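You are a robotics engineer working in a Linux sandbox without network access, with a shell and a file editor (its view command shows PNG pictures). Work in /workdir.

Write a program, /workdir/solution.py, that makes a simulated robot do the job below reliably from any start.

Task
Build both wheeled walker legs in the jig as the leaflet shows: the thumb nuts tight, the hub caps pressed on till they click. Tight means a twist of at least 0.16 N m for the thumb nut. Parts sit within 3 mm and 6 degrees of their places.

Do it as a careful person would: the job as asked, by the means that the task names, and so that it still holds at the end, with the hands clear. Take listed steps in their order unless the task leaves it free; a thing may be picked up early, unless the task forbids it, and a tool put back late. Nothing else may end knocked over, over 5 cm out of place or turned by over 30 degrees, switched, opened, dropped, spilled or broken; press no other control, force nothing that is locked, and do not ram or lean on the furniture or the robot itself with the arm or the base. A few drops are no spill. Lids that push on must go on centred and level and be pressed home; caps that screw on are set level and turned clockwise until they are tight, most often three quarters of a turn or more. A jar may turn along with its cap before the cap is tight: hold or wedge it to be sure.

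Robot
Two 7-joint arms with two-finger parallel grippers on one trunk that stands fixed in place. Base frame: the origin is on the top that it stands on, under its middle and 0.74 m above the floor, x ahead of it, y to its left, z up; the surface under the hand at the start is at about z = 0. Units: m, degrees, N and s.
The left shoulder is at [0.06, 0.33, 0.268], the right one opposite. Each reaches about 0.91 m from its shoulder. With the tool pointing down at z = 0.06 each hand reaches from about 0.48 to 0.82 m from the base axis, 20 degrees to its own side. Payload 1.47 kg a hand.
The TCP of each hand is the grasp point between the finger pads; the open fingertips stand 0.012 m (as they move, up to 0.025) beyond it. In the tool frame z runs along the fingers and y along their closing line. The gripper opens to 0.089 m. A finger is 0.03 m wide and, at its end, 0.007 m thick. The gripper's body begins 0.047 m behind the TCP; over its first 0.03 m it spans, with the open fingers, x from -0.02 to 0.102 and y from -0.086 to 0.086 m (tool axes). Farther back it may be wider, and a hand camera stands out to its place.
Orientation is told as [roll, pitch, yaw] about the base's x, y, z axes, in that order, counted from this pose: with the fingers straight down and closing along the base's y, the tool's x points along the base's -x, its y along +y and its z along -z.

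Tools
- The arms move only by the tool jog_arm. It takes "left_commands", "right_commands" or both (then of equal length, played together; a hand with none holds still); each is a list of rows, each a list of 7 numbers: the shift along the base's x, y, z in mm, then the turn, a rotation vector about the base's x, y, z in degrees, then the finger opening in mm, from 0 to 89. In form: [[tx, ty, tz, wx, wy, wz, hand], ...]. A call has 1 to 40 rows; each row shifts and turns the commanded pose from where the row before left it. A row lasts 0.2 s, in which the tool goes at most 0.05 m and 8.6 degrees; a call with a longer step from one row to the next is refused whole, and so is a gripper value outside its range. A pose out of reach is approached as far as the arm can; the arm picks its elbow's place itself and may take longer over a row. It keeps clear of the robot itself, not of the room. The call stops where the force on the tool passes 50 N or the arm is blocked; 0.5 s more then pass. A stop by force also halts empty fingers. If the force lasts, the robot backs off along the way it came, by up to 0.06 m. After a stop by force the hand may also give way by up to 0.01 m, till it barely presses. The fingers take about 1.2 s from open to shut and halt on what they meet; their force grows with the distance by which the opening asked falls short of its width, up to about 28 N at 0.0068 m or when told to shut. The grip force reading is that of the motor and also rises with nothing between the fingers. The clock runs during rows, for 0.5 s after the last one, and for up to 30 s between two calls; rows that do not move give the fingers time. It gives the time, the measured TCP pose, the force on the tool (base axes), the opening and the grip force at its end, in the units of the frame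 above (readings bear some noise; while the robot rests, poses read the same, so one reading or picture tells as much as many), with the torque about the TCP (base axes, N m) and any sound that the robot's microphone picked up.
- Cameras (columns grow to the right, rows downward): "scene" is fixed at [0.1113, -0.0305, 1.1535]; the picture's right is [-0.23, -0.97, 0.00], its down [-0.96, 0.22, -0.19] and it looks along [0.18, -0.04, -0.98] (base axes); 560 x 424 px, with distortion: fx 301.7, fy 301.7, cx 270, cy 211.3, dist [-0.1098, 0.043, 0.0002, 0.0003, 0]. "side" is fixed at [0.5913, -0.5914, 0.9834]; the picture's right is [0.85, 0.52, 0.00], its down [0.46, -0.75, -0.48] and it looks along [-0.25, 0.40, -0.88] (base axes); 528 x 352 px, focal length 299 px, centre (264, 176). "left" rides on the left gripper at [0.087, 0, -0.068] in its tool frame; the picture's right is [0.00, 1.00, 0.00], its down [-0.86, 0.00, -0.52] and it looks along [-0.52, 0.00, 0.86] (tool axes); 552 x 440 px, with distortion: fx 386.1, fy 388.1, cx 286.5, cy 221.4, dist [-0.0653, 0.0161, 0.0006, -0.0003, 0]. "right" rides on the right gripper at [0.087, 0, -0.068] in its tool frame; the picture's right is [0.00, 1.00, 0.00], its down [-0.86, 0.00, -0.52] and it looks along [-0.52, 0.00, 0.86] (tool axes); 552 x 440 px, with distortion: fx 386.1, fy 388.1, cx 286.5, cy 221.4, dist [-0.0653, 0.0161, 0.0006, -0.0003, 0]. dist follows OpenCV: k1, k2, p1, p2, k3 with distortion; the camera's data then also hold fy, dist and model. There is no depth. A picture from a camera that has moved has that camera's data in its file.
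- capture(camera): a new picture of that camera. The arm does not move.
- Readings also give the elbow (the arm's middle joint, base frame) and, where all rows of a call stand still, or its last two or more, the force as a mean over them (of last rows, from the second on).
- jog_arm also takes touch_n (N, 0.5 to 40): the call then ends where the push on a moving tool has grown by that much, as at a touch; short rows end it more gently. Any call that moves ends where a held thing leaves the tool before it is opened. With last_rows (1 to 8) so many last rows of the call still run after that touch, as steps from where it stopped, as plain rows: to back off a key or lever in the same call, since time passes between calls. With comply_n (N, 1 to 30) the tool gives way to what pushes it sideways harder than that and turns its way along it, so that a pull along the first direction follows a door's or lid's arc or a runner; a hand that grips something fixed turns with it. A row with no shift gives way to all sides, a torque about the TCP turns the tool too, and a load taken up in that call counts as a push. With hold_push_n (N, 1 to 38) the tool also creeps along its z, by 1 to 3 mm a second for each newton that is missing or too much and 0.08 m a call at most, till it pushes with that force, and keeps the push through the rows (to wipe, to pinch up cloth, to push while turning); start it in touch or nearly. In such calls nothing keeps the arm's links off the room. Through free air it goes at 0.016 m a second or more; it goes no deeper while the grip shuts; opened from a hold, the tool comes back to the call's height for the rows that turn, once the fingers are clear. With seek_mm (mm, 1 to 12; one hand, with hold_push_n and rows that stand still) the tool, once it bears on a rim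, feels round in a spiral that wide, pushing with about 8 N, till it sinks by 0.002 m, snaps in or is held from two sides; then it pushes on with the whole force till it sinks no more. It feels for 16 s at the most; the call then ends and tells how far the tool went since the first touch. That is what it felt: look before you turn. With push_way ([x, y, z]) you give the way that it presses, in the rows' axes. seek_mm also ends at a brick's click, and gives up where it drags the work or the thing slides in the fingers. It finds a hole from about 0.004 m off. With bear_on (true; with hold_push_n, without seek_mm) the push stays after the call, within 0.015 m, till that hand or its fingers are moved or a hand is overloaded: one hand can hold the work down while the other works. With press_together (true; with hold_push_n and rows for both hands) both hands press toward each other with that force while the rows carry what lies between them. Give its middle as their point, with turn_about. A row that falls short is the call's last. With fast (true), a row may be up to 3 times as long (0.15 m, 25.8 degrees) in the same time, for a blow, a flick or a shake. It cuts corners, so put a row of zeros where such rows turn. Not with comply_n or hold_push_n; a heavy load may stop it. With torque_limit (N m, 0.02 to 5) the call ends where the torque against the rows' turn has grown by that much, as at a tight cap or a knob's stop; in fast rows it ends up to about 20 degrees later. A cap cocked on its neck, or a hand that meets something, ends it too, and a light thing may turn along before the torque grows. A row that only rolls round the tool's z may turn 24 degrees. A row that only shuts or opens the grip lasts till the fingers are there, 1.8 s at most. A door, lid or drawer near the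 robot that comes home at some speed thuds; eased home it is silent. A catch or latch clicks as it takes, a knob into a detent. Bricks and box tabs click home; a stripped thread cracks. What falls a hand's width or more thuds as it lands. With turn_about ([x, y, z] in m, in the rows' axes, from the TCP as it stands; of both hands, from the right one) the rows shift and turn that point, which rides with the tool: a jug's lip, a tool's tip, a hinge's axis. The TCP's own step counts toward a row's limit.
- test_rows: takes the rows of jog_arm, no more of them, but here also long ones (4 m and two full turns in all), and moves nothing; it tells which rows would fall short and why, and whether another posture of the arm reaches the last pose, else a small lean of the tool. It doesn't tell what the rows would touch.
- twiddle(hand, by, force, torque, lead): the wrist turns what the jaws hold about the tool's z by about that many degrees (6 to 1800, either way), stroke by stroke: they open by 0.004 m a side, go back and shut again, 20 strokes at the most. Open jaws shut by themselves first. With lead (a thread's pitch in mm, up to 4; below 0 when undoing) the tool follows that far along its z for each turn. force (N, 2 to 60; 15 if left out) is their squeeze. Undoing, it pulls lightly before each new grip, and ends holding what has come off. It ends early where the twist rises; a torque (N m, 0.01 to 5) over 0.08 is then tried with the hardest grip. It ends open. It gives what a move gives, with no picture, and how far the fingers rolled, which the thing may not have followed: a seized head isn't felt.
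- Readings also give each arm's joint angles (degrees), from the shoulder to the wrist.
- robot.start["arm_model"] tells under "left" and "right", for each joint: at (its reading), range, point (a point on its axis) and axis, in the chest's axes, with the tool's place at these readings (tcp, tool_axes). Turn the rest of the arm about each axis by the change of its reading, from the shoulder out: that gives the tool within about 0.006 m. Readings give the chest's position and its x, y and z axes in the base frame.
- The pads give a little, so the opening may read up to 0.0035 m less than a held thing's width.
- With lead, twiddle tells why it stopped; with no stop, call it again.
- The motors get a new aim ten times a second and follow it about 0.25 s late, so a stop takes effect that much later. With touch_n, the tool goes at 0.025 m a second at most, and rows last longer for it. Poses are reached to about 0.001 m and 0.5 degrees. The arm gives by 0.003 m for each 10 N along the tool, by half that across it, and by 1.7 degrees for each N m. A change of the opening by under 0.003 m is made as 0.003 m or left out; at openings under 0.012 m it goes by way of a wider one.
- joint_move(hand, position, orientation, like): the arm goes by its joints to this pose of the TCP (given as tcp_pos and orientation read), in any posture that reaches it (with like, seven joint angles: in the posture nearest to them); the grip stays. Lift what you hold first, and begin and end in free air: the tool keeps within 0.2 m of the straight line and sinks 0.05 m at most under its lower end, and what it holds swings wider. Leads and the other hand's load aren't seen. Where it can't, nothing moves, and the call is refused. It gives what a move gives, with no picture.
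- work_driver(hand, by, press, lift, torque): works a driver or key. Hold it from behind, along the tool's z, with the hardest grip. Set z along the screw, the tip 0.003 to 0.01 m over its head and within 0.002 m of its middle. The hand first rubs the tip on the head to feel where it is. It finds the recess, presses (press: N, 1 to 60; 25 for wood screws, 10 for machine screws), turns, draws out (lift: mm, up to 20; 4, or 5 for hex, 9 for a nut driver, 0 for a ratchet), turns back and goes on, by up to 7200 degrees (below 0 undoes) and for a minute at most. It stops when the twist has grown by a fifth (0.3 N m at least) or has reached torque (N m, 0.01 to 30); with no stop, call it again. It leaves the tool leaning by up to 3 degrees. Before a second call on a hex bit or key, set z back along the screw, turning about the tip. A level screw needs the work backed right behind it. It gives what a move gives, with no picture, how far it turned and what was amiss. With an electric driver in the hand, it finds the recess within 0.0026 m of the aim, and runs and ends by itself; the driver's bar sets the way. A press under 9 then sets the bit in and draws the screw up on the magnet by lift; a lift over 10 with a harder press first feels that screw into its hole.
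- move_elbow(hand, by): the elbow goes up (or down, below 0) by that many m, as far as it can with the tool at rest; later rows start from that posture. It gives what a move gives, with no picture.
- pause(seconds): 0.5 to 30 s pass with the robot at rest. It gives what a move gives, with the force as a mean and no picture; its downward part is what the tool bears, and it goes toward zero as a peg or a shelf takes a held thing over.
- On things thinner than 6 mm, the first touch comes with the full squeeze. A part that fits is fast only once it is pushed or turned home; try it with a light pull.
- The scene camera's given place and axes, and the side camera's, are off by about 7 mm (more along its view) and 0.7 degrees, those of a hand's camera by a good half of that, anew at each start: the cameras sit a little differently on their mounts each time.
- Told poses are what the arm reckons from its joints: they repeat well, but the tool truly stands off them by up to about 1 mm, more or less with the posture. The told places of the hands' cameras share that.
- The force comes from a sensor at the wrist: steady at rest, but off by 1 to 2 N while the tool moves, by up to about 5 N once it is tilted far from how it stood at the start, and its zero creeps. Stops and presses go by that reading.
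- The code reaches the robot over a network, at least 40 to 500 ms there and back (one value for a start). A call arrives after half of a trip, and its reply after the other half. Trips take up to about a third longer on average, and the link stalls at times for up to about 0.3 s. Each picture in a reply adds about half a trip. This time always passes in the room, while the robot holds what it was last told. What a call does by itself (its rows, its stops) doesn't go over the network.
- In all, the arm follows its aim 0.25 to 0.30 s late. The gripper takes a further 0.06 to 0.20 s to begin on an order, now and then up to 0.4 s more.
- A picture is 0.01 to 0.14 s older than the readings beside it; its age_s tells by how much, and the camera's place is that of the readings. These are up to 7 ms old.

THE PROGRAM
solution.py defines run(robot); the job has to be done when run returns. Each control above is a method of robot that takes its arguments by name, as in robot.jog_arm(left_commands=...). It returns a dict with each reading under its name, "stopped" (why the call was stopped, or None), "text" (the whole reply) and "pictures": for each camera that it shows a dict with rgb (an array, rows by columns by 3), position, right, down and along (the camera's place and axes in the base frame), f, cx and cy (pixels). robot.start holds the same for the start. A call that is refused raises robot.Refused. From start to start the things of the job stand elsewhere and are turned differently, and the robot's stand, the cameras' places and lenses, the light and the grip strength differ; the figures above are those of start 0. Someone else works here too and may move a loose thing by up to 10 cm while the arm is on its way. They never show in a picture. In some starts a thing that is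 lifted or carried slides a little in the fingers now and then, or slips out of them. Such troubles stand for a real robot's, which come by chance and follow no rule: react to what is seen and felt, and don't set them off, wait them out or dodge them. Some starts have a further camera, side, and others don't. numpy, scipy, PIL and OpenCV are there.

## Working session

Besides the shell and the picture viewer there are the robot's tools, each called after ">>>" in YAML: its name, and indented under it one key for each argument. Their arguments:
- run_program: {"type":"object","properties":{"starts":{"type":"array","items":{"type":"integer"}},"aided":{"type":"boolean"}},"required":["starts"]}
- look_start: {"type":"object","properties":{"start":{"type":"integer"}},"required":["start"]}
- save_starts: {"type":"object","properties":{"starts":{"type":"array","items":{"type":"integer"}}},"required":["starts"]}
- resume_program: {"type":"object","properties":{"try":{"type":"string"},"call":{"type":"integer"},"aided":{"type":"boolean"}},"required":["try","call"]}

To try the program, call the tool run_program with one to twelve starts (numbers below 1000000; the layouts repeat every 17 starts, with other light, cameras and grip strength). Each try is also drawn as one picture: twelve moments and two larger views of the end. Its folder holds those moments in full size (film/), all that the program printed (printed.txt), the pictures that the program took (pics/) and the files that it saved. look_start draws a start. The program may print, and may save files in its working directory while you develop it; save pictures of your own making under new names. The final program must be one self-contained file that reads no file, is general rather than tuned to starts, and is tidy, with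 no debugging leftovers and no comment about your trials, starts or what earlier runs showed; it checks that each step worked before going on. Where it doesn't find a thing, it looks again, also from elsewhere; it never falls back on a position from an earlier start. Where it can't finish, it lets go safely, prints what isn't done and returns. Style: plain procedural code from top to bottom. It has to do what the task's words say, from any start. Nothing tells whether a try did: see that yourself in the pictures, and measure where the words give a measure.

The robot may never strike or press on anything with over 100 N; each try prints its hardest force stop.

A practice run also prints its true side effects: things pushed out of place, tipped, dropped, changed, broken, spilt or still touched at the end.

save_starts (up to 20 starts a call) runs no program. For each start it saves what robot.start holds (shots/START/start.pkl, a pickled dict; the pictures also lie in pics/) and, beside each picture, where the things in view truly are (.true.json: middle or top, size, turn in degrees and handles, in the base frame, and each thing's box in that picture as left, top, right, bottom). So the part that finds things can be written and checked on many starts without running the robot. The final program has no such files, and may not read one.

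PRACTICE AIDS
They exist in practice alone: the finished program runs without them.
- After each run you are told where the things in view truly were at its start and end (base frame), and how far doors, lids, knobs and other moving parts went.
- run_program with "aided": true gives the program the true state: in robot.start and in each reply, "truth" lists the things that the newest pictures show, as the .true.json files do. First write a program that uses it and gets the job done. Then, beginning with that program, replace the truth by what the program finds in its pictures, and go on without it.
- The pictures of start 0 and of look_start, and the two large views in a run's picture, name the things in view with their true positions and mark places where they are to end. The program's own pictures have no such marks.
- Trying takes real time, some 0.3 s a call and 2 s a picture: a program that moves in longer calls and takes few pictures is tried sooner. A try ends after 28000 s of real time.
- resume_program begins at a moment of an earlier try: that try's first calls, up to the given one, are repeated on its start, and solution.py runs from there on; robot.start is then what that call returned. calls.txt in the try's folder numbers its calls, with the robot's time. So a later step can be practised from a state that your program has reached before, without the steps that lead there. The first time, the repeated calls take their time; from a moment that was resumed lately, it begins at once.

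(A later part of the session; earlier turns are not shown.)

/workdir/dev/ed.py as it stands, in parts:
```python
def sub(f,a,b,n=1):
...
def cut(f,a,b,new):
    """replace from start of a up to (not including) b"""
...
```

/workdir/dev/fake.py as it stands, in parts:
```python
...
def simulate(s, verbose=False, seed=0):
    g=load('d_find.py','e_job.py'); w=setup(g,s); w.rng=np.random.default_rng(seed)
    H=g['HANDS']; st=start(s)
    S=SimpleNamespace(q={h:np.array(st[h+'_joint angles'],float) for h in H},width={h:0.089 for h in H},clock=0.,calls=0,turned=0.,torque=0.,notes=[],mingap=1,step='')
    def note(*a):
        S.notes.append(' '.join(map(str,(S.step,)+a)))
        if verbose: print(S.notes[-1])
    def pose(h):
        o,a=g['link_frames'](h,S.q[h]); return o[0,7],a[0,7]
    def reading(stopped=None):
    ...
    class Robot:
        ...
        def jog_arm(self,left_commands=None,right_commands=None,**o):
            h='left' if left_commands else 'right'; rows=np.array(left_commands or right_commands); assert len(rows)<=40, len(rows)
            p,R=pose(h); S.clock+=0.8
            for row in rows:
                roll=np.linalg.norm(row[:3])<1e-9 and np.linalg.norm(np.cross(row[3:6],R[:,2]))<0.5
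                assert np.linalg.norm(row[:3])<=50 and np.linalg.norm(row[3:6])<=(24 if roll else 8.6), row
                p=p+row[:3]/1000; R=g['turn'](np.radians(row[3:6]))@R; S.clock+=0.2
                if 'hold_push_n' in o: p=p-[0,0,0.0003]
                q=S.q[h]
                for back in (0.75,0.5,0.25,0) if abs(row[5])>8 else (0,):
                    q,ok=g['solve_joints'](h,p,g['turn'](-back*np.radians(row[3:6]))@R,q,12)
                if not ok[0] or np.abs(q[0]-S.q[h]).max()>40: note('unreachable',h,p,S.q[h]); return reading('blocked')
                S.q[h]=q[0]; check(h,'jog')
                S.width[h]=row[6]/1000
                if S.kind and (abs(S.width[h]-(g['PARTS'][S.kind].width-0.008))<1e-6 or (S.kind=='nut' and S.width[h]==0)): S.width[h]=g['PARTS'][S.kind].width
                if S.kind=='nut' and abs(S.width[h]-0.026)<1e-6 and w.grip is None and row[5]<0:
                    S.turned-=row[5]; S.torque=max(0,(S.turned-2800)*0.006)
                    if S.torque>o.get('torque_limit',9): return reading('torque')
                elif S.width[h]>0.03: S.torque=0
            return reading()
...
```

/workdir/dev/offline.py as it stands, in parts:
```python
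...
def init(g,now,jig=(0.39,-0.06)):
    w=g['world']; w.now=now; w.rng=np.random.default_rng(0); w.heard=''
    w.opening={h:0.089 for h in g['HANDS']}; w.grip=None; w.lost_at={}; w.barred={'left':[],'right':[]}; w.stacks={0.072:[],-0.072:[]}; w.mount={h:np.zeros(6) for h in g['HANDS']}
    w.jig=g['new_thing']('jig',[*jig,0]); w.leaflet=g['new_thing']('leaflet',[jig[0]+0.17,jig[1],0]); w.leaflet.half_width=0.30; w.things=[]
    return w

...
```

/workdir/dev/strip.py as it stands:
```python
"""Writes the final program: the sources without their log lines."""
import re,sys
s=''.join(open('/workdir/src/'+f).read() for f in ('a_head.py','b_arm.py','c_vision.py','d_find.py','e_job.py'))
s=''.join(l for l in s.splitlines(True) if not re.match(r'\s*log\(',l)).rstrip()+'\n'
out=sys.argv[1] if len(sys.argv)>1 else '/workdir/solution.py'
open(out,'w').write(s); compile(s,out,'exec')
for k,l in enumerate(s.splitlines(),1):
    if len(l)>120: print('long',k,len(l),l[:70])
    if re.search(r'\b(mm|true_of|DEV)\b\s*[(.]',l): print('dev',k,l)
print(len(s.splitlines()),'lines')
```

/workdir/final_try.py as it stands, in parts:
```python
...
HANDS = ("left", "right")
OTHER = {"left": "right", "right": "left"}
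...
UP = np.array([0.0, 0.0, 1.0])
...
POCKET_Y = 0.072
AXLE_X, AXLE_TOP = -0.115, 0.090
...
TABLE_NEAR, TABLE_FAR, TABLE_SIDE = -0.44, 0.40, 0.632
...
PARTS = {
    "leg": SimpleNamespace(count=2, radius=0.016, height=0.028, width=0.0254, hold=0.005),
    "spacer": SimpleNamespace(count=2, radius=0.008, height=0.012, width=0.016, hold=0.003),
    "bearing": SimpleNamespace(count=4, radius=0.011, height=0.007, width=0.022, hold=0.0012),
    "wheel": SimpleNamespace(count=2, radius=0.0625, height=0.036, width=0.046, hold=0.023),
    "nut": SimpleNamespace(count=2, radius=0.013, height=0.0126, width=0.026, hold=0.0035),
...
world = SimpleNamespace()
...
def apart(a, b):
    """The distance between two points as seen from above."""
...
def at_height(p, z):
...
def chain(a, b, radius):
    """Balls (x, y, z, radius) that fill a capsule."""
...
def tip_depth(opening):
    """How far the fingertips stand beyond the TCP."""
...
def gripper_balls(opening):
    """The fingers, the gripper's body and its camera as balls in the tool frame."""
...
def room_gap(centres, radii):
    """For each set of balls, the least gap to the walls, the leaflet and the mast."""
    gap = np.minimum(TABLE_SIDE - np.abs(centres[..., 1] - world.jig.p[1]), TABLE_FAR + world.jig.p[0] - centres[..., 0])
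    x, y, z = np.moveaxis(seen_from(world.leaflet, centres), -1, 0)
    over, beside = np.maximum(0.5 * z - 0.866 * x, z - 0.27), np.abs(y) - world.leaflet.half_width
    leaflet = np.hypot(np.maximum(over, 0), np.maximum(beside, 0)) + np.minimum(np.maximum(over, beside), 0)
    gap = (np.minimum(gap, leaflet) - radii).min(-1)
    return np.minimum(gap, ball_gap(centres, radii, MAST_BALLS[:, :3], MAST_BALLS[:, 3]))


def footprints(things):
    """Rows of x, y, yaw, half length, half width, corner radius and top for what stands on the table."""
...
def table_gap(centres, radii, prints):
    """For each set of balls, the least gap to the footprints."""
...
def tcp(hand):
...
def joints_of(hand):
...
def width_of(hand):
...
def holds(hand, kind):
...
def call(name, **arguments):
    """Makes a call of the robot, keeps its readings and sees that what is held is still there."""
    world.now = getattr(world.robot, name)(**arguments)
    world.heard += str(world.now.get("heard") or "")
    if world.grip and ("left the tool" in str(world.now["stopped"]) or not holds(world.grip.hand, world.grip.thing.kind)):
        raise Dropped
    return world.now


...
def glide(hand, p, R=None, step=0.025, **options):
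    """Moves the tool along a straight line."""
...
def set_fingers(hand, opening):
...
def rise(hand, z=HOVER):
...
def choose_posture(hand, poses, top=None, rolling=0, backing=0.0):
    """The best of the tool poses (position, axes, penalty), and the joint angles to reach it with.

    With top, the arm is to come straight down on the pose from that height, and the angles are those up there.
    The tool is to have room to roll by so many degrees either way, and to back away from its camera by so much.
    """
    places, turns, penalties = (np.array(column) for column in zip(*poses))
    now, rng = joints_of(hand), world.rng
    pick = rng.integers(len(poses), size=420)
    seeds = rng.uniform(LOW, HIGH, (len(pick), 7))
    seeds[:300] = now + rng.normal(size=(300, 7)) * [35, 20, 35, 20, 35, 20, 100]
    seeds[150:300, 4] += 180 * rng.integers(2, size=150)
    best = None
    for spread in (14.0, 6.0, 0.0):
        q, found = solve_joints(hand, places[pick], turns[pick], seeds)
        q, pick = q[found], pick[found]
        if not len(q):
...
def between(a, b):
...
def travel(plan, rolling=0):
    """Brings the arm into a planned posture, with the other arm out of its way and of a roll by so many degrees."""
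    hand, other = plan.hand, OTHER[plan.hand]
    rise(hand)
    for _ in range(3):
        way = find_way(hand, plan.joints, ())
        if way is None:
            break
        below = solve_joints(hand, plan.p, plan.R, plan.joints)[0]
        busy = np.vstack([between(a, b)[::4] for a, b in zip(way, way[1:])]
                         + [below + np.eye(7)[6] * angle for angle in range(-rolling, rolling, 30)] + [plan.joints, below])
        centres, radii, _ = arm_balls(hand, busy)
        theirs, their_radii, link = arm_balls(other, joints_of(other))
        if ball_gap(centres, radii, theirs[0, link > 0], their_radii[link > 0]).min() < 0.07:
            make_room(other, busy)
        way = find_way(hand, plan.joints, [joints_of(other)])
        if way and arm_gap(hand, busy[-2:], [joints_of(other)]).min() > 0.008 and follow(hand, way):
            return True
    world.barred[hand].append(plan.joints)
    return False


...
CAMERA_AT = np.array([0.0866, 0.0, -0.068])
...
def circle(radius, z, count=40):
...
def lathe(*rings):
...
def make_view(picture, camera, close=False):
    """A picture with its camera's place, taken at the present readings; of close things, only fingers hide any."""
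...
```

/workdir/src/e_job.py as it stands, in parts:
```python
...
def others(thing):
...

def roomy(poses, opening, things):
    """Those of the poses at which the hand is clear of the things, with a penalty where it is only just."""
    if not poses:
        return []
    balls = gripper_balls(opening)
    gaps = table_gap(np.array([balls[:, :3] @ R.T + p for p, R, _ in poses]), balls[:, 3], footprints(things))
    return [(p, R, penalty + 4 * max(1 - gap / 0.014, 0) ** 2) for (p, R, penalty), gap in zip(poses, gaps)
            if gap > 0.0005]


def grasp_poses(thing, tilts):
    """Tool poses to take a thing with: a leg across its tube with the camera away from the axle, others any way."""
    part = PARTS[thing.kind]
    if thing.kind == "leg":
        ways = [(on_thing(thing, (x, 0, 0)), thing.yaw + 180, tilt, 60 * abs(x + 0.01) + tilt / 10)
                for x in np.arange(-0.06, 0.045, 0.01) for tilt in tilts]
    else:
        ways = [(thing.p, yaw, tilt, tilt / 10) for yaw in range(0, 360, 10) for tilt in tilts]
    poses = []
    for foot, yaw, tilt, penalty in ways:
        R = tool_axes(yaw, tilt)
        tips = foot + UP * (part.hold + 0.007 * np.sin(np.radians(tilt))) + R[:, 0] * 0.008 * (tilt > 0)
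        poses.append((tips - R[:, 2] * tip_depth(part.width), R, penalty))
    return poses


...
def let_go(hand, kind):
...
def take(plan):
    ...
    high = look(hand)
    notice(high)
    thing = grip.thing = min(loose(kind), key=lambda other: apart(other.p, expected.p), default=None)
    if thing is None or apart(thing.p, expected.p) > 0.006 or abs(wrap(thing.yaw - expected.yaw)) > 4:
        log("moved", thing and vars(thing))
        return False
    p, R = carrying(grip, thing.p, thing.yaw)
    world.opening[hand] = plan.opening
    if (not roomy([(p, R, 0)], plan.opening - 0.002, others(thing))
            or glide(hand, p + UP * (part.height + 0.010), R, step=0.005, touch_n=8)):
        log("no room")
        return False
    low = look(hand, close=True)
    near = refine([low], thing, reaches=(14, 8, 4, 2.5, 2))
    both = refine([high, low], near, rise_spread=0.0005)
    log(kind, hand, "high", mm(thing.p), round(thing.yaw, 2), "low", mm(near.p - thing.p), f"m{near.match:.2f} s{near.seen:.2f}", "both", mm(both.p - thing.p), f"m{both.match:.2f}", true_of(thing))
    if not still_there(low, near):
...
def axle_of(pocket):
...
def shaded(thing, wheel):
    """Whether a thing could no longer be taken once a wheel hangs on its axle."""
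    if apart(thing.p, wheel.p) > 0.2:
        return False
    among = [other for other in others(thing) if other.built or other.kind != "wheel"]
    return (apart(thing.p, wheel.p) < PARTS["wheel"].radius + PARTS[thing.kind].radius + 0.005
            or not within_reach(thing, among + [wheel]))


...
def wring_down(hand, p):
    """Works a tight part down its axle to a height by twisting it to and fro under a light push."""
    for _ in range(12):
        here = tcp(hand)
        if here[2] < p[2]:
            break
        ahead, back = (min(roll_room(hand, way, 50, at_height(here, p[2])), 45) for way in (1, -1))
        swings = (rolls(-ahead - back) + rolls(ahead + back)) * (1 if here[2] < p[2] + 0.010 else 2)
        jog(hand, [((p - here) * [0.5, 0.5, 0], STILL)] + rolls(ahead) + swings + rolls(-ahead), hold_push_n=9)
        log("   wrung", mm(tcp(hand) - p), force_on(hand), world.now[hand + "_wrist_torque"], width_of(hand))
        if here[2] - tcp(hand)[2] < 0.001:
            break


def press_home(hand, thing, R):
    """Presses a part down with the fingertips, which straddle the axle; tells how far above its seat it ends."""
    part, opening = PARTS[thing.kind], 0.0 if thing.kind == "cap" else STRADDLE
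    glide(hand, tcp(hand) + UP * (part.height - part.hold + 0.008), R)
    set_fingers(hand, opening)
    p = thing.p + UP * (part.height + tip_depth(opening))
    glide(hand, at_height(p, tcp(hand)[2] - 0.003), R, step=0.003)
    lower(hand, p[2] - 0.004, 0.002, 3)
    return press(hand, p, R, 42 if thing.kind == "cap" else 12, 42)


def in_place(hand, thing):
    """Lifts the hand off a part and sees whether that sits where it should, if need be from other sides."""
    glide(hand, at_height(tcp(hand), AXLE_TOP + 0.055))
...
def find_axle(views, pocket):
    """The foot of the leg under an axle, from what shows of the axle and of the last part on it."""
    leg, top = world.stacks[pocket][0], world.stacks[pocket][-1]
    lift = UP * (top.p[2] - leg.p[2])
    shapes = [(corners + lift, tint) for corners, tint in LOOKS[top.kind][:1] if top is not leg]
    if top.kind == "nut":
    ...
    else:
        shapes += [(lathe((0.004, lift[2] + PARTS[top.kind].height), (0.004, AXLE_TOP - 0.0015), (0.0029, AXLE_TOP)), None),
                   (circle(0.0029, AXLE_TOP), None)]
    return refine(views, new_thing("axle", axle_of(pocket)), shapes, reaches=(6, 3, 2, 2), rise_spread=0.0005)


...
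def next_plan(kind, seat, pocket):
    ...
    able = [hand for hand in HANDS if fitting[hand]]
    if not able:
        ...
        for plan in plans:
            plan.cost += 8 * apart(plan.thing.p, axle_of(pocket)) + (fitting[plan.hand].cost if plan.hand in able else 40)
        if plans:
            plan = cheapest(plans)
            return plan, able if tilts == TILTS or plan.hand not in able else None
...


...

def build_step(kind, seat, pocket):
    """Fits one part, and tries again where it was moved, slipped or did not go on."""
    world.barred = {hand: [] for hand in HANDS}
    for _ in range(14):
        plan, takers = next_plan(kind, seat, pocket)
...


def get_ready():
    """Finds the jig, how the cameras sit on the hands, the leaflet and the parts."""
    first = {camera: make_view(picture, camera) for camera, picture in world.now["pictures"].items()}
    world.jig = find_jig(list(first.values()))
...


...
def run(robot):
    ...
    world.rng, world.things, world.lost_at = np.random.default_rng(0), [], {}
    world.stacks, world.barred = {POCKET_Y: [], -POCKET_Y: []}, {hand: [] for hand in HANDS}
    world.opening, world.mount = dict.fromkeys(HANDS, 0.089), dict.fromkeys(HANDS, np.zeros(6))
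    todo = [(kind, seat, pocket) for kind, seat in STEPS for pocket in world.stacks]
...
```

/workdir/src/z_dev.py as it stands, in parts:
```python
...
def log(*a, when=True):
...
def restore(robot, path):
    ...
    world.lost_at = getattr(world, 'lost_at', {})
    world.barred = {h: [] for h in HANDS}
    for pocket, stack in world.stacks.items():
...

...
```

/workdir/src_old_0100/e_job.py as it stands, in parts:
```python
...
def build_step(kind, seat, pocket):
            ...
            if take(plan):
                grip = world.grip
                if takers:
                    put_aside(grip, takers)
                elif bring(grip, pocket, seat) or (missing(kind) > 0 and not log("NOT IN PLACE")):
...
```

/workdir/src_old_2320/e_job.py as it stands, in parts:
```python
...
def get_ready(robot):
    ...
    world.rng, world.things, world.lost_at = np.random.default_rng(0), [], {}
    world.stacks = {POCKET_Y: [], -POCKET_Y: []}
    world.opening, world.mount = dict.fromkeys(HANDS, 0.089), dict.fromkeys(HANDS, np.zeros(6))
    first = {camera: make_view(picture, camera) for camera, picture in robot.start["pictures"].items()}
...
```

View /workdir/pics/m0.png

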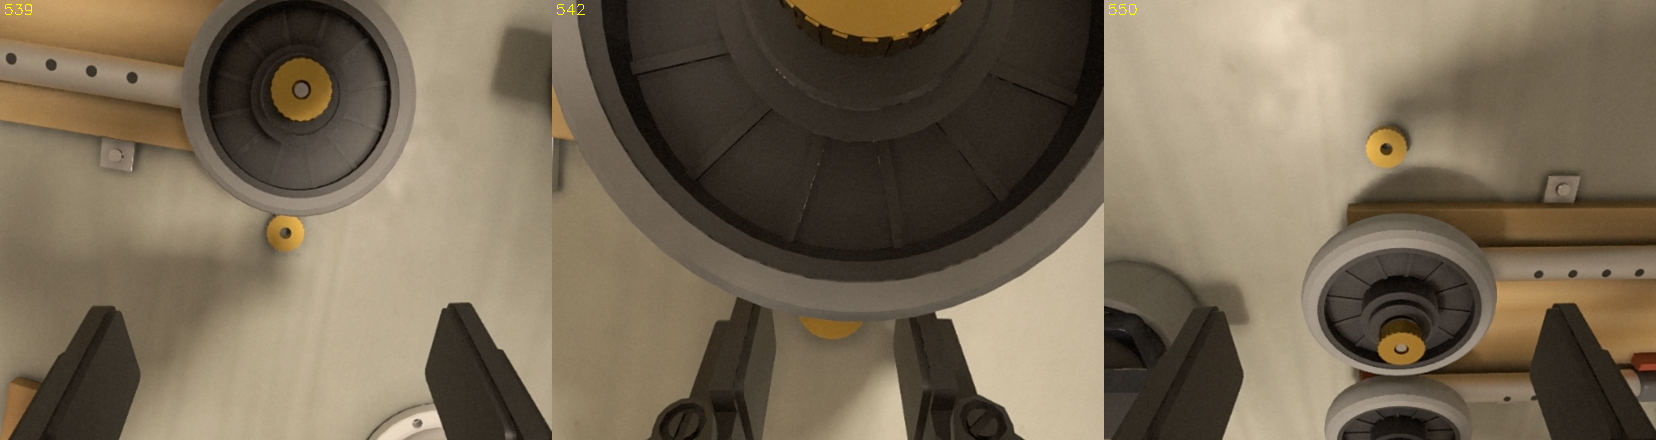

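```bash
cd /workdir/dev && cat > e3.py <<'E'
from ed import *
# line of sight and margins
cut('e_job.py','def roomy(poses, opening, things):','def grasp_poses(','''def roomy(poses, opening, things, least=0.0015):
    """The poses at which the hand and its camera's view are clear of the things, with a penalty where only just."""
    if not poses:
        return []
    balls = np.vstack([gripper_balls(opening), chain(CAMERA_AT, (0.025, 0, -0.005), 0.008)])
    gaps = table_gap(np.array([balls[:, :3] @ R.T + p for p, R, _ in poses]), balls[:, 3], footprints(things))
    return [(p, R, penalty + 4 * max(1 - gap / 0.014, 0) ** 2) for (p, R, penalty), gap in zip(poses, gaps)
            if gap > least]


''')
sub('e_job.py','roomy([(p, R, 0)], plan.opening - 0.002, others(thing))','roomy([(p, R, 0)], plan.opening, others(thing), least=-0.0005)')
sub('e_job.py','PARTS[thing.kind].radius + 0.005\n','PARTS[thing.kind].radius + 0.016\n')
# a second try comes from another side
sub('b_arm.py','''    now, rng = joints_of(hand), world.rng
    pick = rng.integers(len(poses), size=420)''','''    for p, R in world.visited[hand]:
        alike = (np.linalg.norm(places - p, axis=1) < 0.015) & (np.einsum("nij,ij->n", turns, R) > 2.7)
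        penalties = penalties + 3 * alike
    now, rng = joints_of(hand), world.rng
    pick = rng.integers(len(poses), size=420)''')
sub('b_arm.py','''    The tool is to have room to roll by so many degrees either way, and to back away from its camera by so much.
''','''    The tool is to have room to roll by so many degrees either way, and to back away from its camera by so much.
    Poses that the present step has already visited count as worse, so that a second try differs from the first.
''')
sub('b_arm.py','''    hand, other = plan.hand, OTHER[plan.hand]
    rise(hand)
''','''    hand, other = plan.hand, OTHER[plan.hand]
    world.visited[hand].append((plan.p, plan.R))
    rise(hand)
''')
sub('e_job.py','''def build_step(kind, seat, pocket):
    """Fits one part, and tries again where it was moved, slipped or did not go on."""
    world.barred = {hand: [] for hand in HANDS}
''','''def start_afresh():
    world.barred, world.visited = {hand: [] for hand in HANDS}, {hand: [] for hand in HANDS}


def build_step(kind, seat, pocket):
    """Fits one part, and tries again where it was moved, slipped or did not go on."""
    start_afresh()
''')
sub('e_job.py','''    world.stacks, world.barred = {POCKET_Y: [], -POCKET_Y: []}, {hand: [] for hand in HANDS}
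''','''    world.stacks = {POCKET_Y: [], -POCKET_Y: []}
''')
sub('e_job.py','''    first = {camera: make_view(picture''','''    start_afresh()
    first = {camera: make_view(picture''')
# pressing
sub('e_job.py','''    glide(hand, tcp(hand) + UP * (part.height - part.hold + 0.008), R)
    set_fingers(hand, opening)
    p = thing.p + UP * (part.height + tip_depth(opening))
    glide(hand, at_height(p, tcp(hand)[2] - 0.003), R, step=0.003)
''','''    p = thing.p + UP * (part.height + tip_depth(opening))
    glide(hand, at_height(tcp(hand), p[2] + 0.036), R)
    set_fingers(hand, opening)
    if width_of(hand) > opening + 0.004:
        let_go(hand, thing.kind)
        return 0.036
    glide(hand, p + UP * 0.032, R, step=0.003)
''')
sub('e_job.py','''    """Works a tight part down its axle to a height by twisting it to and fro under a light push."""
''','''    """Works a tight part down its axle to a height by twisting it to and fro in a hard grip, under a light push."""
    world.opening[hand] = 0.0
''')
# long lines
sub('b_arm.py','''    gap = np.minimum(TABLE_SIDE - np.abs(centres[..., 1] - world.jig.p[1]), TABLE_FAR + world.jig.p[0] - centres[..., 0])
''','''    from_jig = centres - world.jig.p
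    gap = np.minimum(TABLE_SIDE - np.abs(from_jig[..., 1]), TABLE_FAR - from_jig[..., 0])
''')
sub('b_arm.py','''    if world.grip and ("left the tool" in str(world.now["stopped"]) or not holds(world.grip.hand, world.grip.thing.kind)):
''','''    grip = world.grip
    if grip and ("left the tool" in str(world.now["stopped"]) or not holds(grip.hand, grip.thing.kind)):
''')
sub('b_arm.py','''        busy = np.vstack([between(a, b)[::4] for a, b in zip(way, way[1:])]
                         + [below + np.eye(7)[6] * angle for angle in range(-rolling, rolling, 30)] + [plan.joints, below])
''','''        rolled = [below + np.eye(7)[6] * angle for angle in range(-rolling, rolling, 30)]
        busy = np.vstack([between(a, b)[::4] for a, b in zip(way, way[1:])] + rolled + [plan.joints, below])
''')
sub('e_job.py','''        shapes += [(lathe((0.004, lift[2] + PARTS[top.kind].height), (0.004, AXLE_TOP - 0.0015), (0.0029, AXLE_TOP)), None),
                   (circle(0.0029, AXLE_TOP), None)]
''','''        shaft = lathe((0.004, lift[2] + PARTS[top.kind].height), (0.004, AXLE_TOP - 0.0015), (0.0029, AXLE_TOP))
        shapes += [(shaft, None), (circle(0.0029, AXLE_TOP), None)]
''')
sub('e_job.py','''            plan.cost += 8 * apart(plan.thing.p, axle_of(pocket)) + (fitting[plan.hand].cost if plan.hand in able else 40)
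''','''            plan.cost += 8 * apart(plan.thing.p, axle_of(pocket))
            plan.cost += fitting[plan.hand].cost if plan.hand in able else 40
''')
E
python3 e3.py && sed -i "s/w.barred={'left':\[\],'right':\[\]};/w.barred={'left':[],'right':[]}; w.visited={'left':[],'right':[]};/" offline.py && sed -i "s/    world.barred = {h: \[\] for h in HANDS}/    start_afresh()/" ../src/z_dev.py && sed -i "s/if S.kind and (abs(S.width\[h\]-(g\['PARTS'\]\[S.kind\].width-0.008))<1e-6 or (S.kind=='nut' and S.width\[h\]==0)):/if S.kind and (abs(S.width[h]-(g['PARTS'][S.kind].width-0.008))<1e-6 or (S.kind in ('nut','bearing') and S.width[h]==0)):/" fake.py && python3 strip.py /workdir/final_try.py; timeout 570 python3 fake.py > /tmp/f.txt 2>&1; cut -c1-170 /tmp/f.txt | grep -v '^$' | head -80
```

```text
1728 lines
--- 0 seed 0: done clock 827 cpu 29 mingap 0.031 flips 0
--- 1 seed 0: done clock 819 cpu 28 mingap 0.031 flips 0
--- 2 seed 0: done clock 825 cpu 27 mingap 0.020 flips 0
--- 3 seed 0: done clock 838 cpu 28 mingap 0.026 flips 1
--- 4 seed 0: done clock 835 cpu 30 mingap 0.025 flips 0
--- 5 seed 0: done clock 878 cpu 31 mingap 0.023 flips 1
   wheel+0.07 put aside nut [339.0, -220.0, 0.0] foot [339.0, -220.0, -12.0]
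--- 6 seed 0: done clock 888 cpu 30 mingap 0.008 flips 1
   wheel+0.07 put aside nut [489.0, 160.0, 0.0] foot [489.0, 160.0, -12.0]
--- 7 seed 0: done clock 863 cpu 34 mingap 0.031 flips 0
   leg-0.07 take left leg [ 0.217 -0.04   0.   ] tilt 20 cost 15.6 opening 0.0299
   leg-0.07 put aside leg [299.0, -360.0, 0.0] foot [299.0, -360.0, -12.0]
--- 8 seed 0: done clock 814 cpu 28 mingap 0.031 flips 0
--- 9 seed 0: done clock 868 cpu 29 mingap 0.031 flips 1
   wheel+0.07 put aside nut [279.0, 200.0, 0.0] foot [279.0, 200.0, -12.0]
--- 10 seed 0: done clock 979 cpu 41 mingap 0.008 flips 2
   bearing-0.07 take left bearing [0.315 0.471 0.02 ] tilt 0 cost 19.1 opening 0.034999999999999996
   wheel+0.07 take left cap [-0.002  0.232  0.   ] tilt 40 cost 6.9 opening 0.059
   wheel+0.07 put aside cap [239.0, -120.0, 0.0] foot [239.0, -120.0, -12.0]
   wheel-0.07 take left wheel [0.121 0.452 0.   ] tilt 0 cost 16.3 opening 0.059
   bearing-0.07 take right bearing [ 0.205 -0.373  0.02 ] tilt 0 cost 18.8 opening 0.034999999999999996
--- 11 seed 0: done clock 827 cpu 28 mingap 0.031 flips 1
--- 12 seed 0: done clock 820 cpu 27 mingap 0.030 flips 0
--- 13 seed 0: done clock 881 cpu 33 mingap 0.029 flips 1
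   nut-0.07 take right nut [0.087 0.221 0.   ] tilt 50 cost 11.5 opening 0.039
   nut-0.07 put aside nut [219.0, 210.0, 0.0] foot [219.0, 210.0, -12.0]
--- 14 seed 0: done clock 821 cpu 29 mingap 0.022 flips 0
--- 15 seed 0: done clock 831 cpu 30 mingap 0.022 flips 0
--- 16 seed 0: done clock 822 cpu 30 mingap 0.031 flips 1
```

```bash
cd /workdir && for s in 119 130 131 137 139 143 145 146 149 150; do echo "== $s"; grep -n "DROPPED\|put aside\|blocked\|bad width\|no room\|no way\|moved\|stopped" runs/016_start$s/log.txt | grep -v "torque grew" | cut -c1-150 | head -12; done; python3 dev/entry.py 016 nut | cut -c1-90
```

```text
== 119
87:[279 t518 r996]     jog_arm stopped: stopped in row 6 (right hand): the held thing left the tool; the commanded pose is now the {}
212:[585 t1105 r2340]     jog_arm stopped:  {'heard': 'snap'}
230:[621 t1162 r2433]     jog_arm stopped:  {'heard': 'snap'}
== 130
50:[223 t371 r709] put aside spacer [339.52, -189.91, 0.0] foot [339.7, -190.14, 1.89]
148:[464 t773 r1569]     jog_arm stopped: stopped in row 5 (left hand): the held thing left the tool; the commanded pose is now the  {}
240:[668 t1169 r2406]     jog_arm stopped:  {'heard': 'snap'}
259:[704 t1225 r2495]     jog_arm stopped:  {'heard': 'snap'}
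== 131
205:[579 t1130 r2459]     jog_arm stopped:  {'heard': 'snap'}
223:[614 t1189 r2561]     jog_arm stopped:  {'heard': 'snap'}
== 137
131:[391 t670 r1346]     jog_arm stopped: stopped in row 6 (left hand): the held thing left the tool; the commanded pose is now the  {}
212:[578 t1040 r2255]     jog_arm stopped:  {'heard': 'snap'}
232:[617 t1102 r2360]     jog_arm stopped:  {'heard': 'snap'}
== 139
211:[584 t1099 r2362]     jog_arm stopped:  {'heard': 'snap'}
231:[628 t1168 r2472]     jog_arm stopped:  {'heard': 'snap'}
== 143
84:[314 t569 r1078]     jog_arm stopped: stopped in row 5 (right hand): the held thing left the tool; the commanded pose is now the {}
210:[612 t1110 r2238]     jog_arm stopped:  {'heard': 'snap'}
228:[648 t1163 r2324]     jog_arm stopped:  {'heard': 'snap'}
== 145
107:[354 t643 r1184] put aside wheel [309.9, -219.92, 0.0] foot [309.68, -219.61, 8.35]
108:[360 t652 r1199] moved {'kind': 'wheel', 'p': array([ 0.3124, -0.2174,  0.    ]), 'yaw': -8.032910924372167e-14, 'built': False, 'seen': np.float6
158:[472 t836 r1602]     jog_arm stopped: stopped in row 6 (right hand): the held thing left the tool; the commanded pose is now the {}
187:[550 t1018 r2009] no room
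189:[564 t1049 r2046] no room
192:[589 t1106 r2120] no room
197:[636 t1216 r2258] no room
199:[650 t1246 r2293] no room
== 146
87:[320 t570 r1090]     jog_arm stopped:  {'left hand out of reach, approached as far as the arm can': "row 19 (row 19: the arm would meet the robot's
91:[336 t605 r1162] put aside cap [270.06, -119.98, 0.0] foot [270.43, -119.91, -1.3]
136:[456 t805 r1622]     jog_arm stopped: stopped in row 5 (left hand): the held thing left the tool; the commanded pose is now the  {}
147:[471 t820 r1649] no way
153:[482 t836 r1676] no way
227:[675 t1215 r2572] moved {'kind': 'cap', 'p': array([ 0.2708, -0.1203, -0.    ]), 'yaw': 2.3155682767583256e-13, 'built': False, 'seen': np.float64
242:[707 t1265 r2664]     jog_arm stopped:  {'heard': 'snap'}
260:[745 t1328 r2780]     jog_arm stopped:  {'heard': 'snap'}
== 149
104:[394 t722 r1372] put aside wheel [309.77, -300.23, 0.0] foot [309.84, -300.29, 9.72]
105:[400 t730 r1386] moved {'kind': 'wheel', 'p': array([ 0.3063, -0.3004,  0.    ]), 'yaw': 5.113928716334961e-14, 'built': False, 'seen': np.float64
186:[594 t1087 r2241] put aside nut [249.77, 209.77, 0.0] foot [249.65, 210.01, 3.82]
220:[682 t1267 r2566]     jog_arm stopped:  {'heard': 'snap'}
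237:[717 t1321 r2656]     jog_arm stopped:  {'heard': 'snap'}
== 150
205:[571 t1055 r2169]     jog_arm stopped:  {'heard': 'snap'}
224:[608 t1113 r2273]     jog_arm stopped:  {'heard': 'snap'}
119 10 r [465 [-0.19, 0.23, -0.06] m0.72 | [-0.14, -0.36, 98.64 | at [0.51, 0.0, 29.16] se
119 11 r [521 [-2.04, 1.34, 0.22] m0.74 | [0.91, -0.05, 101.28 | at [-0.53, 0.0, 28.82] se
130 10 l [530 [0.52, -0.67, 0.3] m0.75 | [0.13, -0.02, 97.86 | at [0.43, -0.0, 27.84] seen
130 11 r [588 [-0.12, 1.22, -0.45] m0.75 | [0.36, 0.54, 101.1 | at [-0.17, 0.0, 28.0] seen
131 10 r [457 [-1.21, 0.95, 0.13] m0.67 | [0.09, 0.37, 98.51 | at [-0.04, 0.0, 28.89] seen
131 11 r [515 [-1.01, 1.78, 0.5] m0.76 | [0.37, 0.34, 100.86 | at [-0.02, 0.0, 28.34] seen
137 10 r [456 [-1.17, -0.46, 0.14] m0.75 | [-0.31, 0.51, 98.37 | at [0.45, 0.0, 28.53] see
137 11 r [514 [0.96, -0.19, -0.33] m0.61 | [-0.24, 0.41, 99.08 | at [0.66, -0.0, 28.32] se
139 10 l [454 [0.32, -1.09, 0.26] m0.61 | [-0.77, -0.07, 98.93 | at [-0.1, -0.0, 28.77] se
139 11 r [511 [1.27, 0.59, 0.7] m0.76 | [0.15, 0.9, 101.94 | at [0.21, -0.0, 28.86] seen [
143 10 l [490 [0.14, -0.53, -0.52] m0.64 | [-0.36, -0.44, 97.68 | at [0.17, 0.0, 28.62] se
143 11 r [544 [0.86, 1.41, -0.17] m0.71 | [-0.34, -0.23, 98.21 | at [-0.27, 0.0, 28.49] se
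145 10 l [497 [0.16, 0.21, -0.94] m0.79 | [-0.15, 0.87, 98.45 | at [-0.8, -0.0, 28.45] see
146 10 r [560 [-0.06, 0.2, 0.94] m0.71 | [-0.67, 0.79, 97.71 | at [0.36, 0.0, 27.69] seen 
146 11 r [631 [1.75, -0.52, 0.81] m0.62 | [-0.1, 0.1, 98.88 | at [0.68, 0.0, 29.01] seen [
149 10 r [539 [-0.69, 0.36, 0.07] m0.68 | [-0.29, 0.67, 99.03 | at [-0.32, 0.0, 28.67] see
149 11 r [617 [1.59, 0.07, -0.22] m0.62 | [-0.49, -0.19, 99.02 | at [-0.37, 0.0, 27.78] se
150 10 r [451 [-2.07, -0.43, 0.17] m0.70 | [-0.19, 0.54, 97.91 | at [0.2, 0.0, 28.39] seen
150 11 r [506 [0.95, 0.9, 0.4] m0.72 | [-0.22, 0.27, 98.8 | at [-0.39, 0.0, 28.6] seen [0.
```

```bash
cd /workdir && sed -n 80,92p runs/016_start119/log.txt | cut -c1-150; echo; sed -n 142,152p runs/016_start130/log.txt | cut -c1-150; echo; sed -n '/===== 11/,/CHECKPOINT 12/p' runs/016_start139/log.txt | cut -c1-150 | head -14; echo; sed -n 83,92p runs/016_start146/log.txt | cut -c1-260;  sed -n 143,156p runs/016_start146/log.txt | cut -c1-200; echo; sed -n 103,108p runs/016_start145/log.txt | cut -c1-200; sed -n 100,105p runs/016_start149/log.txt | cut -c1-200
```

```text
[268 t503 r963] let go [0.28, -0.22, 1.4] [-3.  -0.3  9. ]
[273 t510 r972]    press [0.04, -0.06, 1.5] [0. 0. 0.] [-0.  -0.1 -0.2] 0.0125
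[274 t511 r974]    press [0.54, 0.14, 1.4] [-1.5 -1.1  5.3] [0.  0.  0.3] 0.0125
[275 t512 r977]    press [0.54, 0.04, 1.3] [-2.1 -0.6  9.2] [-0.1  0.1  0.3] 0.0127
[276 t513 r980]    press [0.34, 0.24, 1.3] [-3.6 -3.8 16.8] [ 0.4  0.2 -0.1] 0.0127
[277 t515 r984]    press [0.84, 0.14, 1.1] [-7.4 -4.3 26.6] [ 0.1 -0.  -0.1] 0.014
[278 t516 r989]    press [1.24, 0.54, 0.0] [-6.4 -1.5 31.9] [-0.3  0.  -0.1] 0.0097
[279 t518 r996]     jog_arm stopped: stopped in row 6 (right hand): the held thing left the tool; the commanded pose is now the {}
[279 t518 r996] pressed 0.0 
[283 t522 r1003] bearing in place? [0.82, -0.01, 0.0] -0.0 m0.85 s1.00 true [0.276, -0.232] z[0.052, 0.059] tilt 0 yaw -96.0
[283 t522 r1003] CHECKPOINT 6
[283 t522 r1003] ===== 6 ('wheel', 0.053, 0.072)
[289 t535 r1024] wheel right high [412.51, 60.56, 0.0] -0.0 low [1.69, 2.59, 0.0] m0.03 s0.95 both [-0.01, 0.13, 0.56] m0.51 true [0.342, 0.08] z[0.0,

[458 t765 r1535]    press [-0.46, -0.38, 6.9] [-0.8 -0.5  3.3] [ 0.1  0.1 -0.1] 0.0124
[459 t766 r1540]    press [-0.16, -0.68, 6.8] [-1.2  0.7  7.3] [ 0.1  0.2 -0.1] 0.0129
[460 t767 r1545]    press [0.54, -1.18, 6.7] [-3.7  1.6 14.3] [-0.1 -0.2  0. ] 0.0136
[461 t768 r1549]    press [0.54, -1.08, 6.6] [-3.5  1.  19.2] [ 0.2 -0.1 -0. ] 0.0131
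[462 t770 r1556]    press [0.24, -0.68, 5.1] [-1.5  3.7 23.9] [ 0.5  0.4 -0. ] 0.0097
[463 t771 r1562]    press [0.54, -0.88, -0.4] [-3.3  1.2 25.1] [0.3 0.3 0.2] 0.0097
[464 t773 r1569]     jog_arm stopped: stopped in row 5 (left hand): the held thing left the tool; the commanded pose is now the  {}
[464 t773 r1569] pressed -0.4 
[468 t776 r1576] bearing in place? [0.39, -0.1, 0.0] -0.0 m0.80 s1.00 true [0.226, 0.061] z[0.083, 0.09] tilt 0 yaw -115.0
[468 t776 r1576] CHECKPOINT 9
[468 t776 r1576] ===== 9 ('bearing', 0.083, -0.072)

[491 t896 r1961] ===== 11 ('nut', 0.091, -0.072)
[497 t910 r1977] nut right high [599.13, -313.51, -0.0] -0.0 low [0.86, -0.99, 0.0] m0.93 s1.00 both [1.31, -1.37, 0.84] m0.63 true [0.6, -0.315] z[0.
[502 t917 r1986] gripped 0.0255 27.5 at [0.21, -0.0, 28.86] seen [0.35, -0.05, -0.0] 1.0
[511 t932 r2008]    held [-0.08, 0.03, 0.0] 1.0
[511 t932 r2008] axle [1.27, 0.59, 0.7] m0.76 s1.00 [225.43, -82.96, 11.3]
[514 t935 r2013]    approach [-0.66, 0.95, -0.16] [ 0.1   0.02 -0.3 ]
[515 t937 r2017] entered [0.15, 0.9, 101.94] [ 0.8 -0.1 -0.1]
[516 t941 r2031]    wrung [-0.16, 0.85, -2.06] [-0.2 -2.2  8.7] [-0.05, 0.05, -0.06] 0.0252
[517 t943 r2040]    stroke 130 False [-1.03, 0.86, 6.94] [-3.7 -2.9 11.9] [-0.04, 0.11, 0.0] 0.0252 [ 16.8 -33.2  41.4 158.4  27.7  50.8 154.7]
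[520 t954 r2070]     jog_arm stopped: stopped in row 13 (right hand): the torque grew by the amount asked; the commanded pose is {}
[520 t954 r2070]    stroke 320 True [-0.43, -0.54, -6.16] [-0.2  1.  -0.1] [0.0, -0.01, -0.07] 0.0255 [ 30.6 -26.6  27.5 160.4  17.2  44.6  83.2]
[523 t960 r2084]    tighten twist 0.03 -0.04 [-0.03, 0.16, 0.64] [ 0.   0.  -0.4] 0.026 28.3
[524 t961 r2089]    tighten twist 0.02 -0.04 [-0.03, 0.16, 0.64] [-0.2  0.2 -0.4] 0.026 28.1
[525 t962 r2093]    tighten twist 0.02 -0.04 [-0.03, 0.16, 0.64] [-0.1  0.1 -0.7] 0.026 27.9

[311 t552 r1060] pressed -0.4 
[315 t556 r1069] bearing in place? [0.56, -1.07, -0.0] 0.0 m0.86 s1.00 true [0.125, 0.018] z[0.052, 0.059] tilt 0 yaw 10.0
[315 t556 r1069] CHECKPOINT 6
[315 t556 r1069] ===== 6 ('wheel', 0.053, 0.072)
[320 t570 r1090]     jog_arm stopped:  {'left hand out of reach, approached as far as the arm can': "row 19 (row 19: the arm would meet the robot's body; short by 0.005 m and 0.0 degrees)"}
[322 t571 r1093] cap left high [-1.3, 231.66, -0.0] 0.0 low [0.1, 0.42, -0.0] m0.98 s1.00 both [-0.02, 0.27, -1.33] m1.00 true [-0.002, 0.232] z[0.0, 0.026] tilt 0 yaw -74.0
[327 t580 r1108] gripped 0.0456 27.2 at [-16.32, 0.0, 33.8] seen [-0.34, -0.11, 0.0] 0.96
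[329 t583 r1120] REFUSED left [ 90. -54.  50. 156.  11.  97. 133.] [ 67. -52.  19. 159.  16.  72. -19.]
[336 t605 r1162] put aside cap [270.06, -119.98, 0.0] foot [270.43, -119.91, -1.3]
[346 t623 r1191] wheel left high [453.49, 465.25, 0.0] -0.0 low [0.02, -0.48, -0.0] m0.75 s0.95 both [0.01, -0.3, -0.19] m0.76 true [0.454, 0.465] z[0.0, 0.036] tilt 0 yaw 104.0
[467 t819 r1646] REFUSED right [ 22. -29. -16. 149. 154. -49. -61.] [ 15. -34. -20. 153. 168. -60. -75.]
[469 t820 r1648] REFUSED right [ 19. -31. -18. 151. 161. -54. -68.] [ 15. -34. -20. 153. 168. -60. -75.]
[470 t820 r1648] REFUSED right [ 20. -32. -19. 151. 160. -54. -67.] [ 15. -34. -20. 153. 168. -60. -75.]
[471 t820 r1649] REFUSED right [ 20. -32. -19. 151. 160. -54. -67.] [ 15. -34. -20. 153. 168. -60. -75.]
[471 t820 r1649] no way
[476 t833 r1672] REFUSED right [ -17.  -23.   14.  151. -131.  -36.  -73.] [ -43.  -33.   17.  153. -170.  -59. -104.]
[478 t835 r1674] REFUSED right [ -30.  -28.   15.  152. -150.  -48.  -89.] [ -43.  -33.   17.  153. -170.  -59. -104.]
[480 t836 r1676] REFUSED right [ -37.  -30.   16.  152. -160.  -53.  -97.] [ -43.  -33.   17.  153. -170.  -59. -104.]
[481 t836 r1676] REFUSED right [ -36.  -31.   15.  153. -160.  -53.  -97.] [ -43.  -33.   17.  153. -170.  -59. -104.]
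[482 t836 r1676] REFUSED right [ -36.  -31.   15.  153. -160.  -53.  -97.] [ -43.  -33.   17.  153. -170.  -59. -104.]
[482 t836 r1676] no way
[492 t855 r1710] bearing right high [204.86, -373.32, 20.0] 0.0 low [-0.26, -0.42, -0.0] m1.00 s1.00 both [0.29, 0.3, -1.18] m1.00 true [0.205, -0.373] z[0.02, 0.027] tilt 0 yaw -119.0
[497 t861 r1721] gripped 0.0216 27.2 at [0.59, -0.0, 27.08] seen [-0.06, -0.02, -0.0] 1.0
[501 t870 r1744] REFUSED right [  98.   32.  -98.  121. -146.  -68.  -50.] [107.   4. -67. 132. -81.  -5. -24.]

[335 t609 r1111] gripped 0.0461 27.1 at [0.61, -0.0, 46.25] seen [-0.26, 0.21, -0.0] 0.66
[340 t618 r1133] REFUSED left [ 52. -24. -34. 136. 100. -26. 104.] [ 60. -13. -17. 131.  50.  15. 106.]
[341 t618 r1134] REFUSED left [ 52. -24. -34. 136. 100. -26. 104.] [ 56. -19. -25. 133.  75.  -6. 105.]
[348 t628 r1151]    held [1.94, -0.16, 0.0] 0.38
[354 t643 r1184] put aside wheel [309.9, -219.92, 0.0] foot [309.68, -219.61, 8.35]
[360 t652 r1199] moved {'kind': 'wheel', 'p': array([ 0.3124, -0.2174,  0.    ]), 'yaw': -8.032910924372167e-14, 'built': False, 'seen': np.float64(1.0), 'match': 1.0}
[375 t687 r1296] gripped 0.0476 25.6 at [0.26, -0.0, 47.18] seen [0.56, 0.19, 0.0] 0.69
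[380 t696 r1318] REFUSED left [ 42. -17. -19. 135. 111. -22.  50.] [ 58.  -5. -11. 126.  55.  17.  60.]
[381 t696 r1319] REFUSED left [ 42. -17. -19. 135. 111. -22.  50.] [ 50. -11. -15. 130.  83.  -2.  55.]
[388 t707 r1340]    held [1.46, -0.56, -0.0] 0.15
[394 t722 r1372] put aside wheel [309.77, -300.23, 0.0] foot [309.84, -300.29, 9.72]
[400 t730 r1386] moved {'kind': 'wheel', 'p': array([ 0.3063, -0.3004,  0.    ]), 'yaw': 5.113928716334961e-14, 'built': False, 'seen': np.float64(1.0), 'match': 1.0}
```

```bash
cd /workdir && python3 - <<'E'
import re,glob,collections
D=collections.defaultdict(list);P=collections.defaultdict(list);F=collections.defaultdict(list)
for f in sorted(glob.glob('runs/01[56]*/log.txt')):
    for l in open(f):
        m=re.search(r"===== (\d+) \('(\w+)'",l)
        if m: kind=m.group(2)+(m.group(1) in('8','9'))*'2'
        m=re.search(r"let go \[\S+, \S+, (\S+)\]",l)
        if m: D[kind].append(float(m.group(1)))
        m=re.search(r"   press \[.*?\] \[\s*\S+\s+\S+\s+(\S+?)\s*\]",l)
        if m: last=float(m.group(1))
        m=re.search(r"pressed (\S+)",l)
        if m: P[kind].append(float(m.group(1))); F[kind].append(last)
import numpy as np
for n,X in (('let go',D),('pressed',P),('force',F)):
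    for k,v in X.items(): print(n,k,len(v),np.percentile(v,[0,10,50,90,100]).round(1))
E
sed -n '/===== 12/,/CHECKPOINT 13/p' runs/016_start150/log.txt | cut -c1-140; sed -n '/^def press_home/,/^def lay_leg/p;/^def thread/,/^# ---/p' src/e_job.py
```

```text
let go spacer 48 [-0.8 -0.1  0.5  1.1 14.3]
let go bearing 44 [-4.  -2.4  0.   1.2  1.7]
let go wheel 38 [-0.3  0.   2.4  4.6  5. ]
let go bearing2 38 [4.1 4.2 4.8 6.1 6.8]
let go cap 32 [0.4 1.1 3.6 4.2 5.1]
pressed spacer 4 [-0.6 -0.5 -0.4 -0.2 -0.2]
pressed bearing 45 [-3.9 -0.6 -0.2  0.2  0.6]
pressed bearing2 39 [-1.2 -0.7 -0.3  0.5  5.8]
pressed cap 32 [-0.8 -0.6 -0.3  0.   0.1]
pressed wheel 20 [-0.6 -0.2 -0.   0.1  0.5]
force spacer 4 [14.4 14.6 15.  15.6 15.8]
force bearing 45 [12.2 13.8 16.1 26.1 33.4]
force bearing2 39 [14.5 16.3 25.5 32.3 45.1]
force cap 32 [10.5 15.3 23.3 28.3 31. ]
force wheel 20 [12.2 12.5 15.1 16.2 17.5]
[540 t997 r2079] ===== 12 ('cap', 0.083, 0.072)
[546 t1009 r2094] cap left high [346.22, 416.29, -0.0] -0.0 low [-0.46, 0.08, -0.0] m0.88 s1.00 both [-0.77, 0.41, -0.83] m0.85 true [0.346,
[551 t1016 r2104] gripped 0.0455 18.7 at [-0.26, 0.0, 31.93] seen [0.26, 0.03, -0.0] 1.0
[557 t1032 r2131]    held [-0.07, 0.01, -0.0] 0.91
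[557 t1032 r2131] axle [1.98, -0.12, -2.75] m0.90 s1.00 [274.26, 11.02, 14.75]
[560 t1037 r2139]    approach [-0.51, -1.21, 0.27] [-0.19 -0.12 -0.1 ]
[561 t1041 r2144] entered [-0.73, -0.77, 90.67] [-0.1  0.   0.3]
[562 t1043 r2148] let go [-0.11, -1.21, 5.07] [-0.2 -0.2  0.3]
[567 t1050 r2158]    press [0.44, -0.52, 1.5] [0. 0. 0.] [-0.  -0.1 -0.3] 0.0
[568 t1052 r2160]    press [0.34, -0.02, 1.5] [ 0.5 -0.3  2.9] [ 0.1  0.  -0.3] 0.0
[569 t1053 r2163]    press [0.74, -0.42, 1.2] [-0.7  0.8  6.7] [0.3 0.3 0.2] 0.0
[570 t1054 r2166]    press [1.04, -1.12, 0.9] [-0.5  1.  11.5] [0.1 0.2 0.2] 0.0
[571 t1055 r2169]     SOUND ['heard: snap']
[571 t1055 r2169]     jog_arm stopped:  {'heard': 'snap'}
[571 t1055 r2169]    press [1.04, -0.92, 0.0] [-0.5  1.1 15.3] [0.3 0.3 0.1] 0.0
[572 t1056 r2173] pressed 0.0 snap
[576 t1060 r2179] cap in place? [0.98, 0.47, 0.0] 0.0 m0.93 s1.00 true [0.275, 0.011] z[0.083, 0.11] tilt 1 yaw -29.0
[576 t1060 r2179] CHECKPOINT 13
def press_home(hand, thing, R):
    """Presses a part down with the fingertips, which straddle the axle; tells how far above its seat it ends."""
    part, opening = PARTS[thing.kind], 0.0 if thing.kind == "cap" else STRADDLE
    p = thing.p + UP * (part.height + tip_depth(opening))
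    glide(hand, at_height(tcp(hand), p[2] + 0.036), R)
    set_fingers(hand, opening)
    if width_of(hand) > opening + 0.004:
        let_go(hand, thing.kind)
        return 0.036
    glide(hand, p + UP * 0.032, R, step=0.003)
    lower(hand, p[2] - 0.004, 0.002, 3)
    return press(hand, p, R, 42 if thing.kind == "cap" else 12, 42)


def in_place(hand, thing):
    """Lifts the hand off a part and sees whether that sits where it should, if need be from other sides."""
    glide(hand, at_height(tcp(hand), AXLE_TOP + 0.055))
    world.opening[hand] = 0.089
    glide(hand, at_height(tcp(hand), HOVER))
    for way, most in ((1, 0), (1, 60), (-1, 120)):
        if most:
            jog(hand, rolls(way * roll_room(hand, way, most, tcp(hand))))
        seen = refine([look(hand, close=True)], thing, LOOKS[thing.kind][:None if thing.kind == "leg" else 1])
        log(thing.kind, "in place?", mm(seen.p - thing.p), round(seen.yaw - thing.yaw, 2), f"m{seen.match:.2f} s{seen.seen:.2f}", true_of(thing))
        if seen.match > 0.45 and apart(seen.p, thing.p) < 0.003 and abs(seen.yaw - thing.yaw) < 2:
            if thing.kind == "leg":
                thing.p, thing.yaw = seen.p, seen.yaw
            return True
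    raise Dropped


def lay_leg(grip, pocket, seat):
def thread(grip, pocket, seat):
    """Puts the held part on an axle and brings it home; tells whether it is there."""
    hand, thing, kind, under = grip.hand, grip.thing, grip.thing.kind, world.stacks[pocket][-1]
    world.heard = ""
    seated = enter(grip, pocket, seat)
    if seated is None:
        return put_aside(grip)
    p, R = seated
    thing.p = at_height(p + R @ grip.at, seat)
    if kind == "nut":
        tight = screw_down(hand, at_height(thing.p, p[2]))
        let_go(hand, kind)
        if in_place(hand, thing) and not tight:
            raise Stuck("a nut does not get tight")
        return True
    if kind == "bearing":
        wring_down(hand, p + UP * (max(under.p[2] + PARTS[under.kind].height - PARTS[kind].hold - seat, 0) + 0.002))
    else:
        if tcp(hand)[2] > p[2] + 0.012:
            glide(hand, p + UP * 0.008, R, step=0.004, touch_n=5)
        lower(hand, p[2] - 0.002, 0.001, 4)
    home = kind in ("spacer", "wheel") and tcp(hand)[2] < p[2] + 0.0012
    log("let go", mm(tcp(hand) - p), force_on(hand))
    let_go(hand, kind)
    for _ in range(2):
        if not home:
            above = press_home(hand, thing, R)
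            home = clicked() if kind == "cap" else abs(above) < 0.003
            log("pressed", mm(above), world.heard)
    if in_place(hand, thing) and not home:
        raise Stuck(f"a {kind} does not go home")
    return True


# ---------------------------------------------------------------- the job
```

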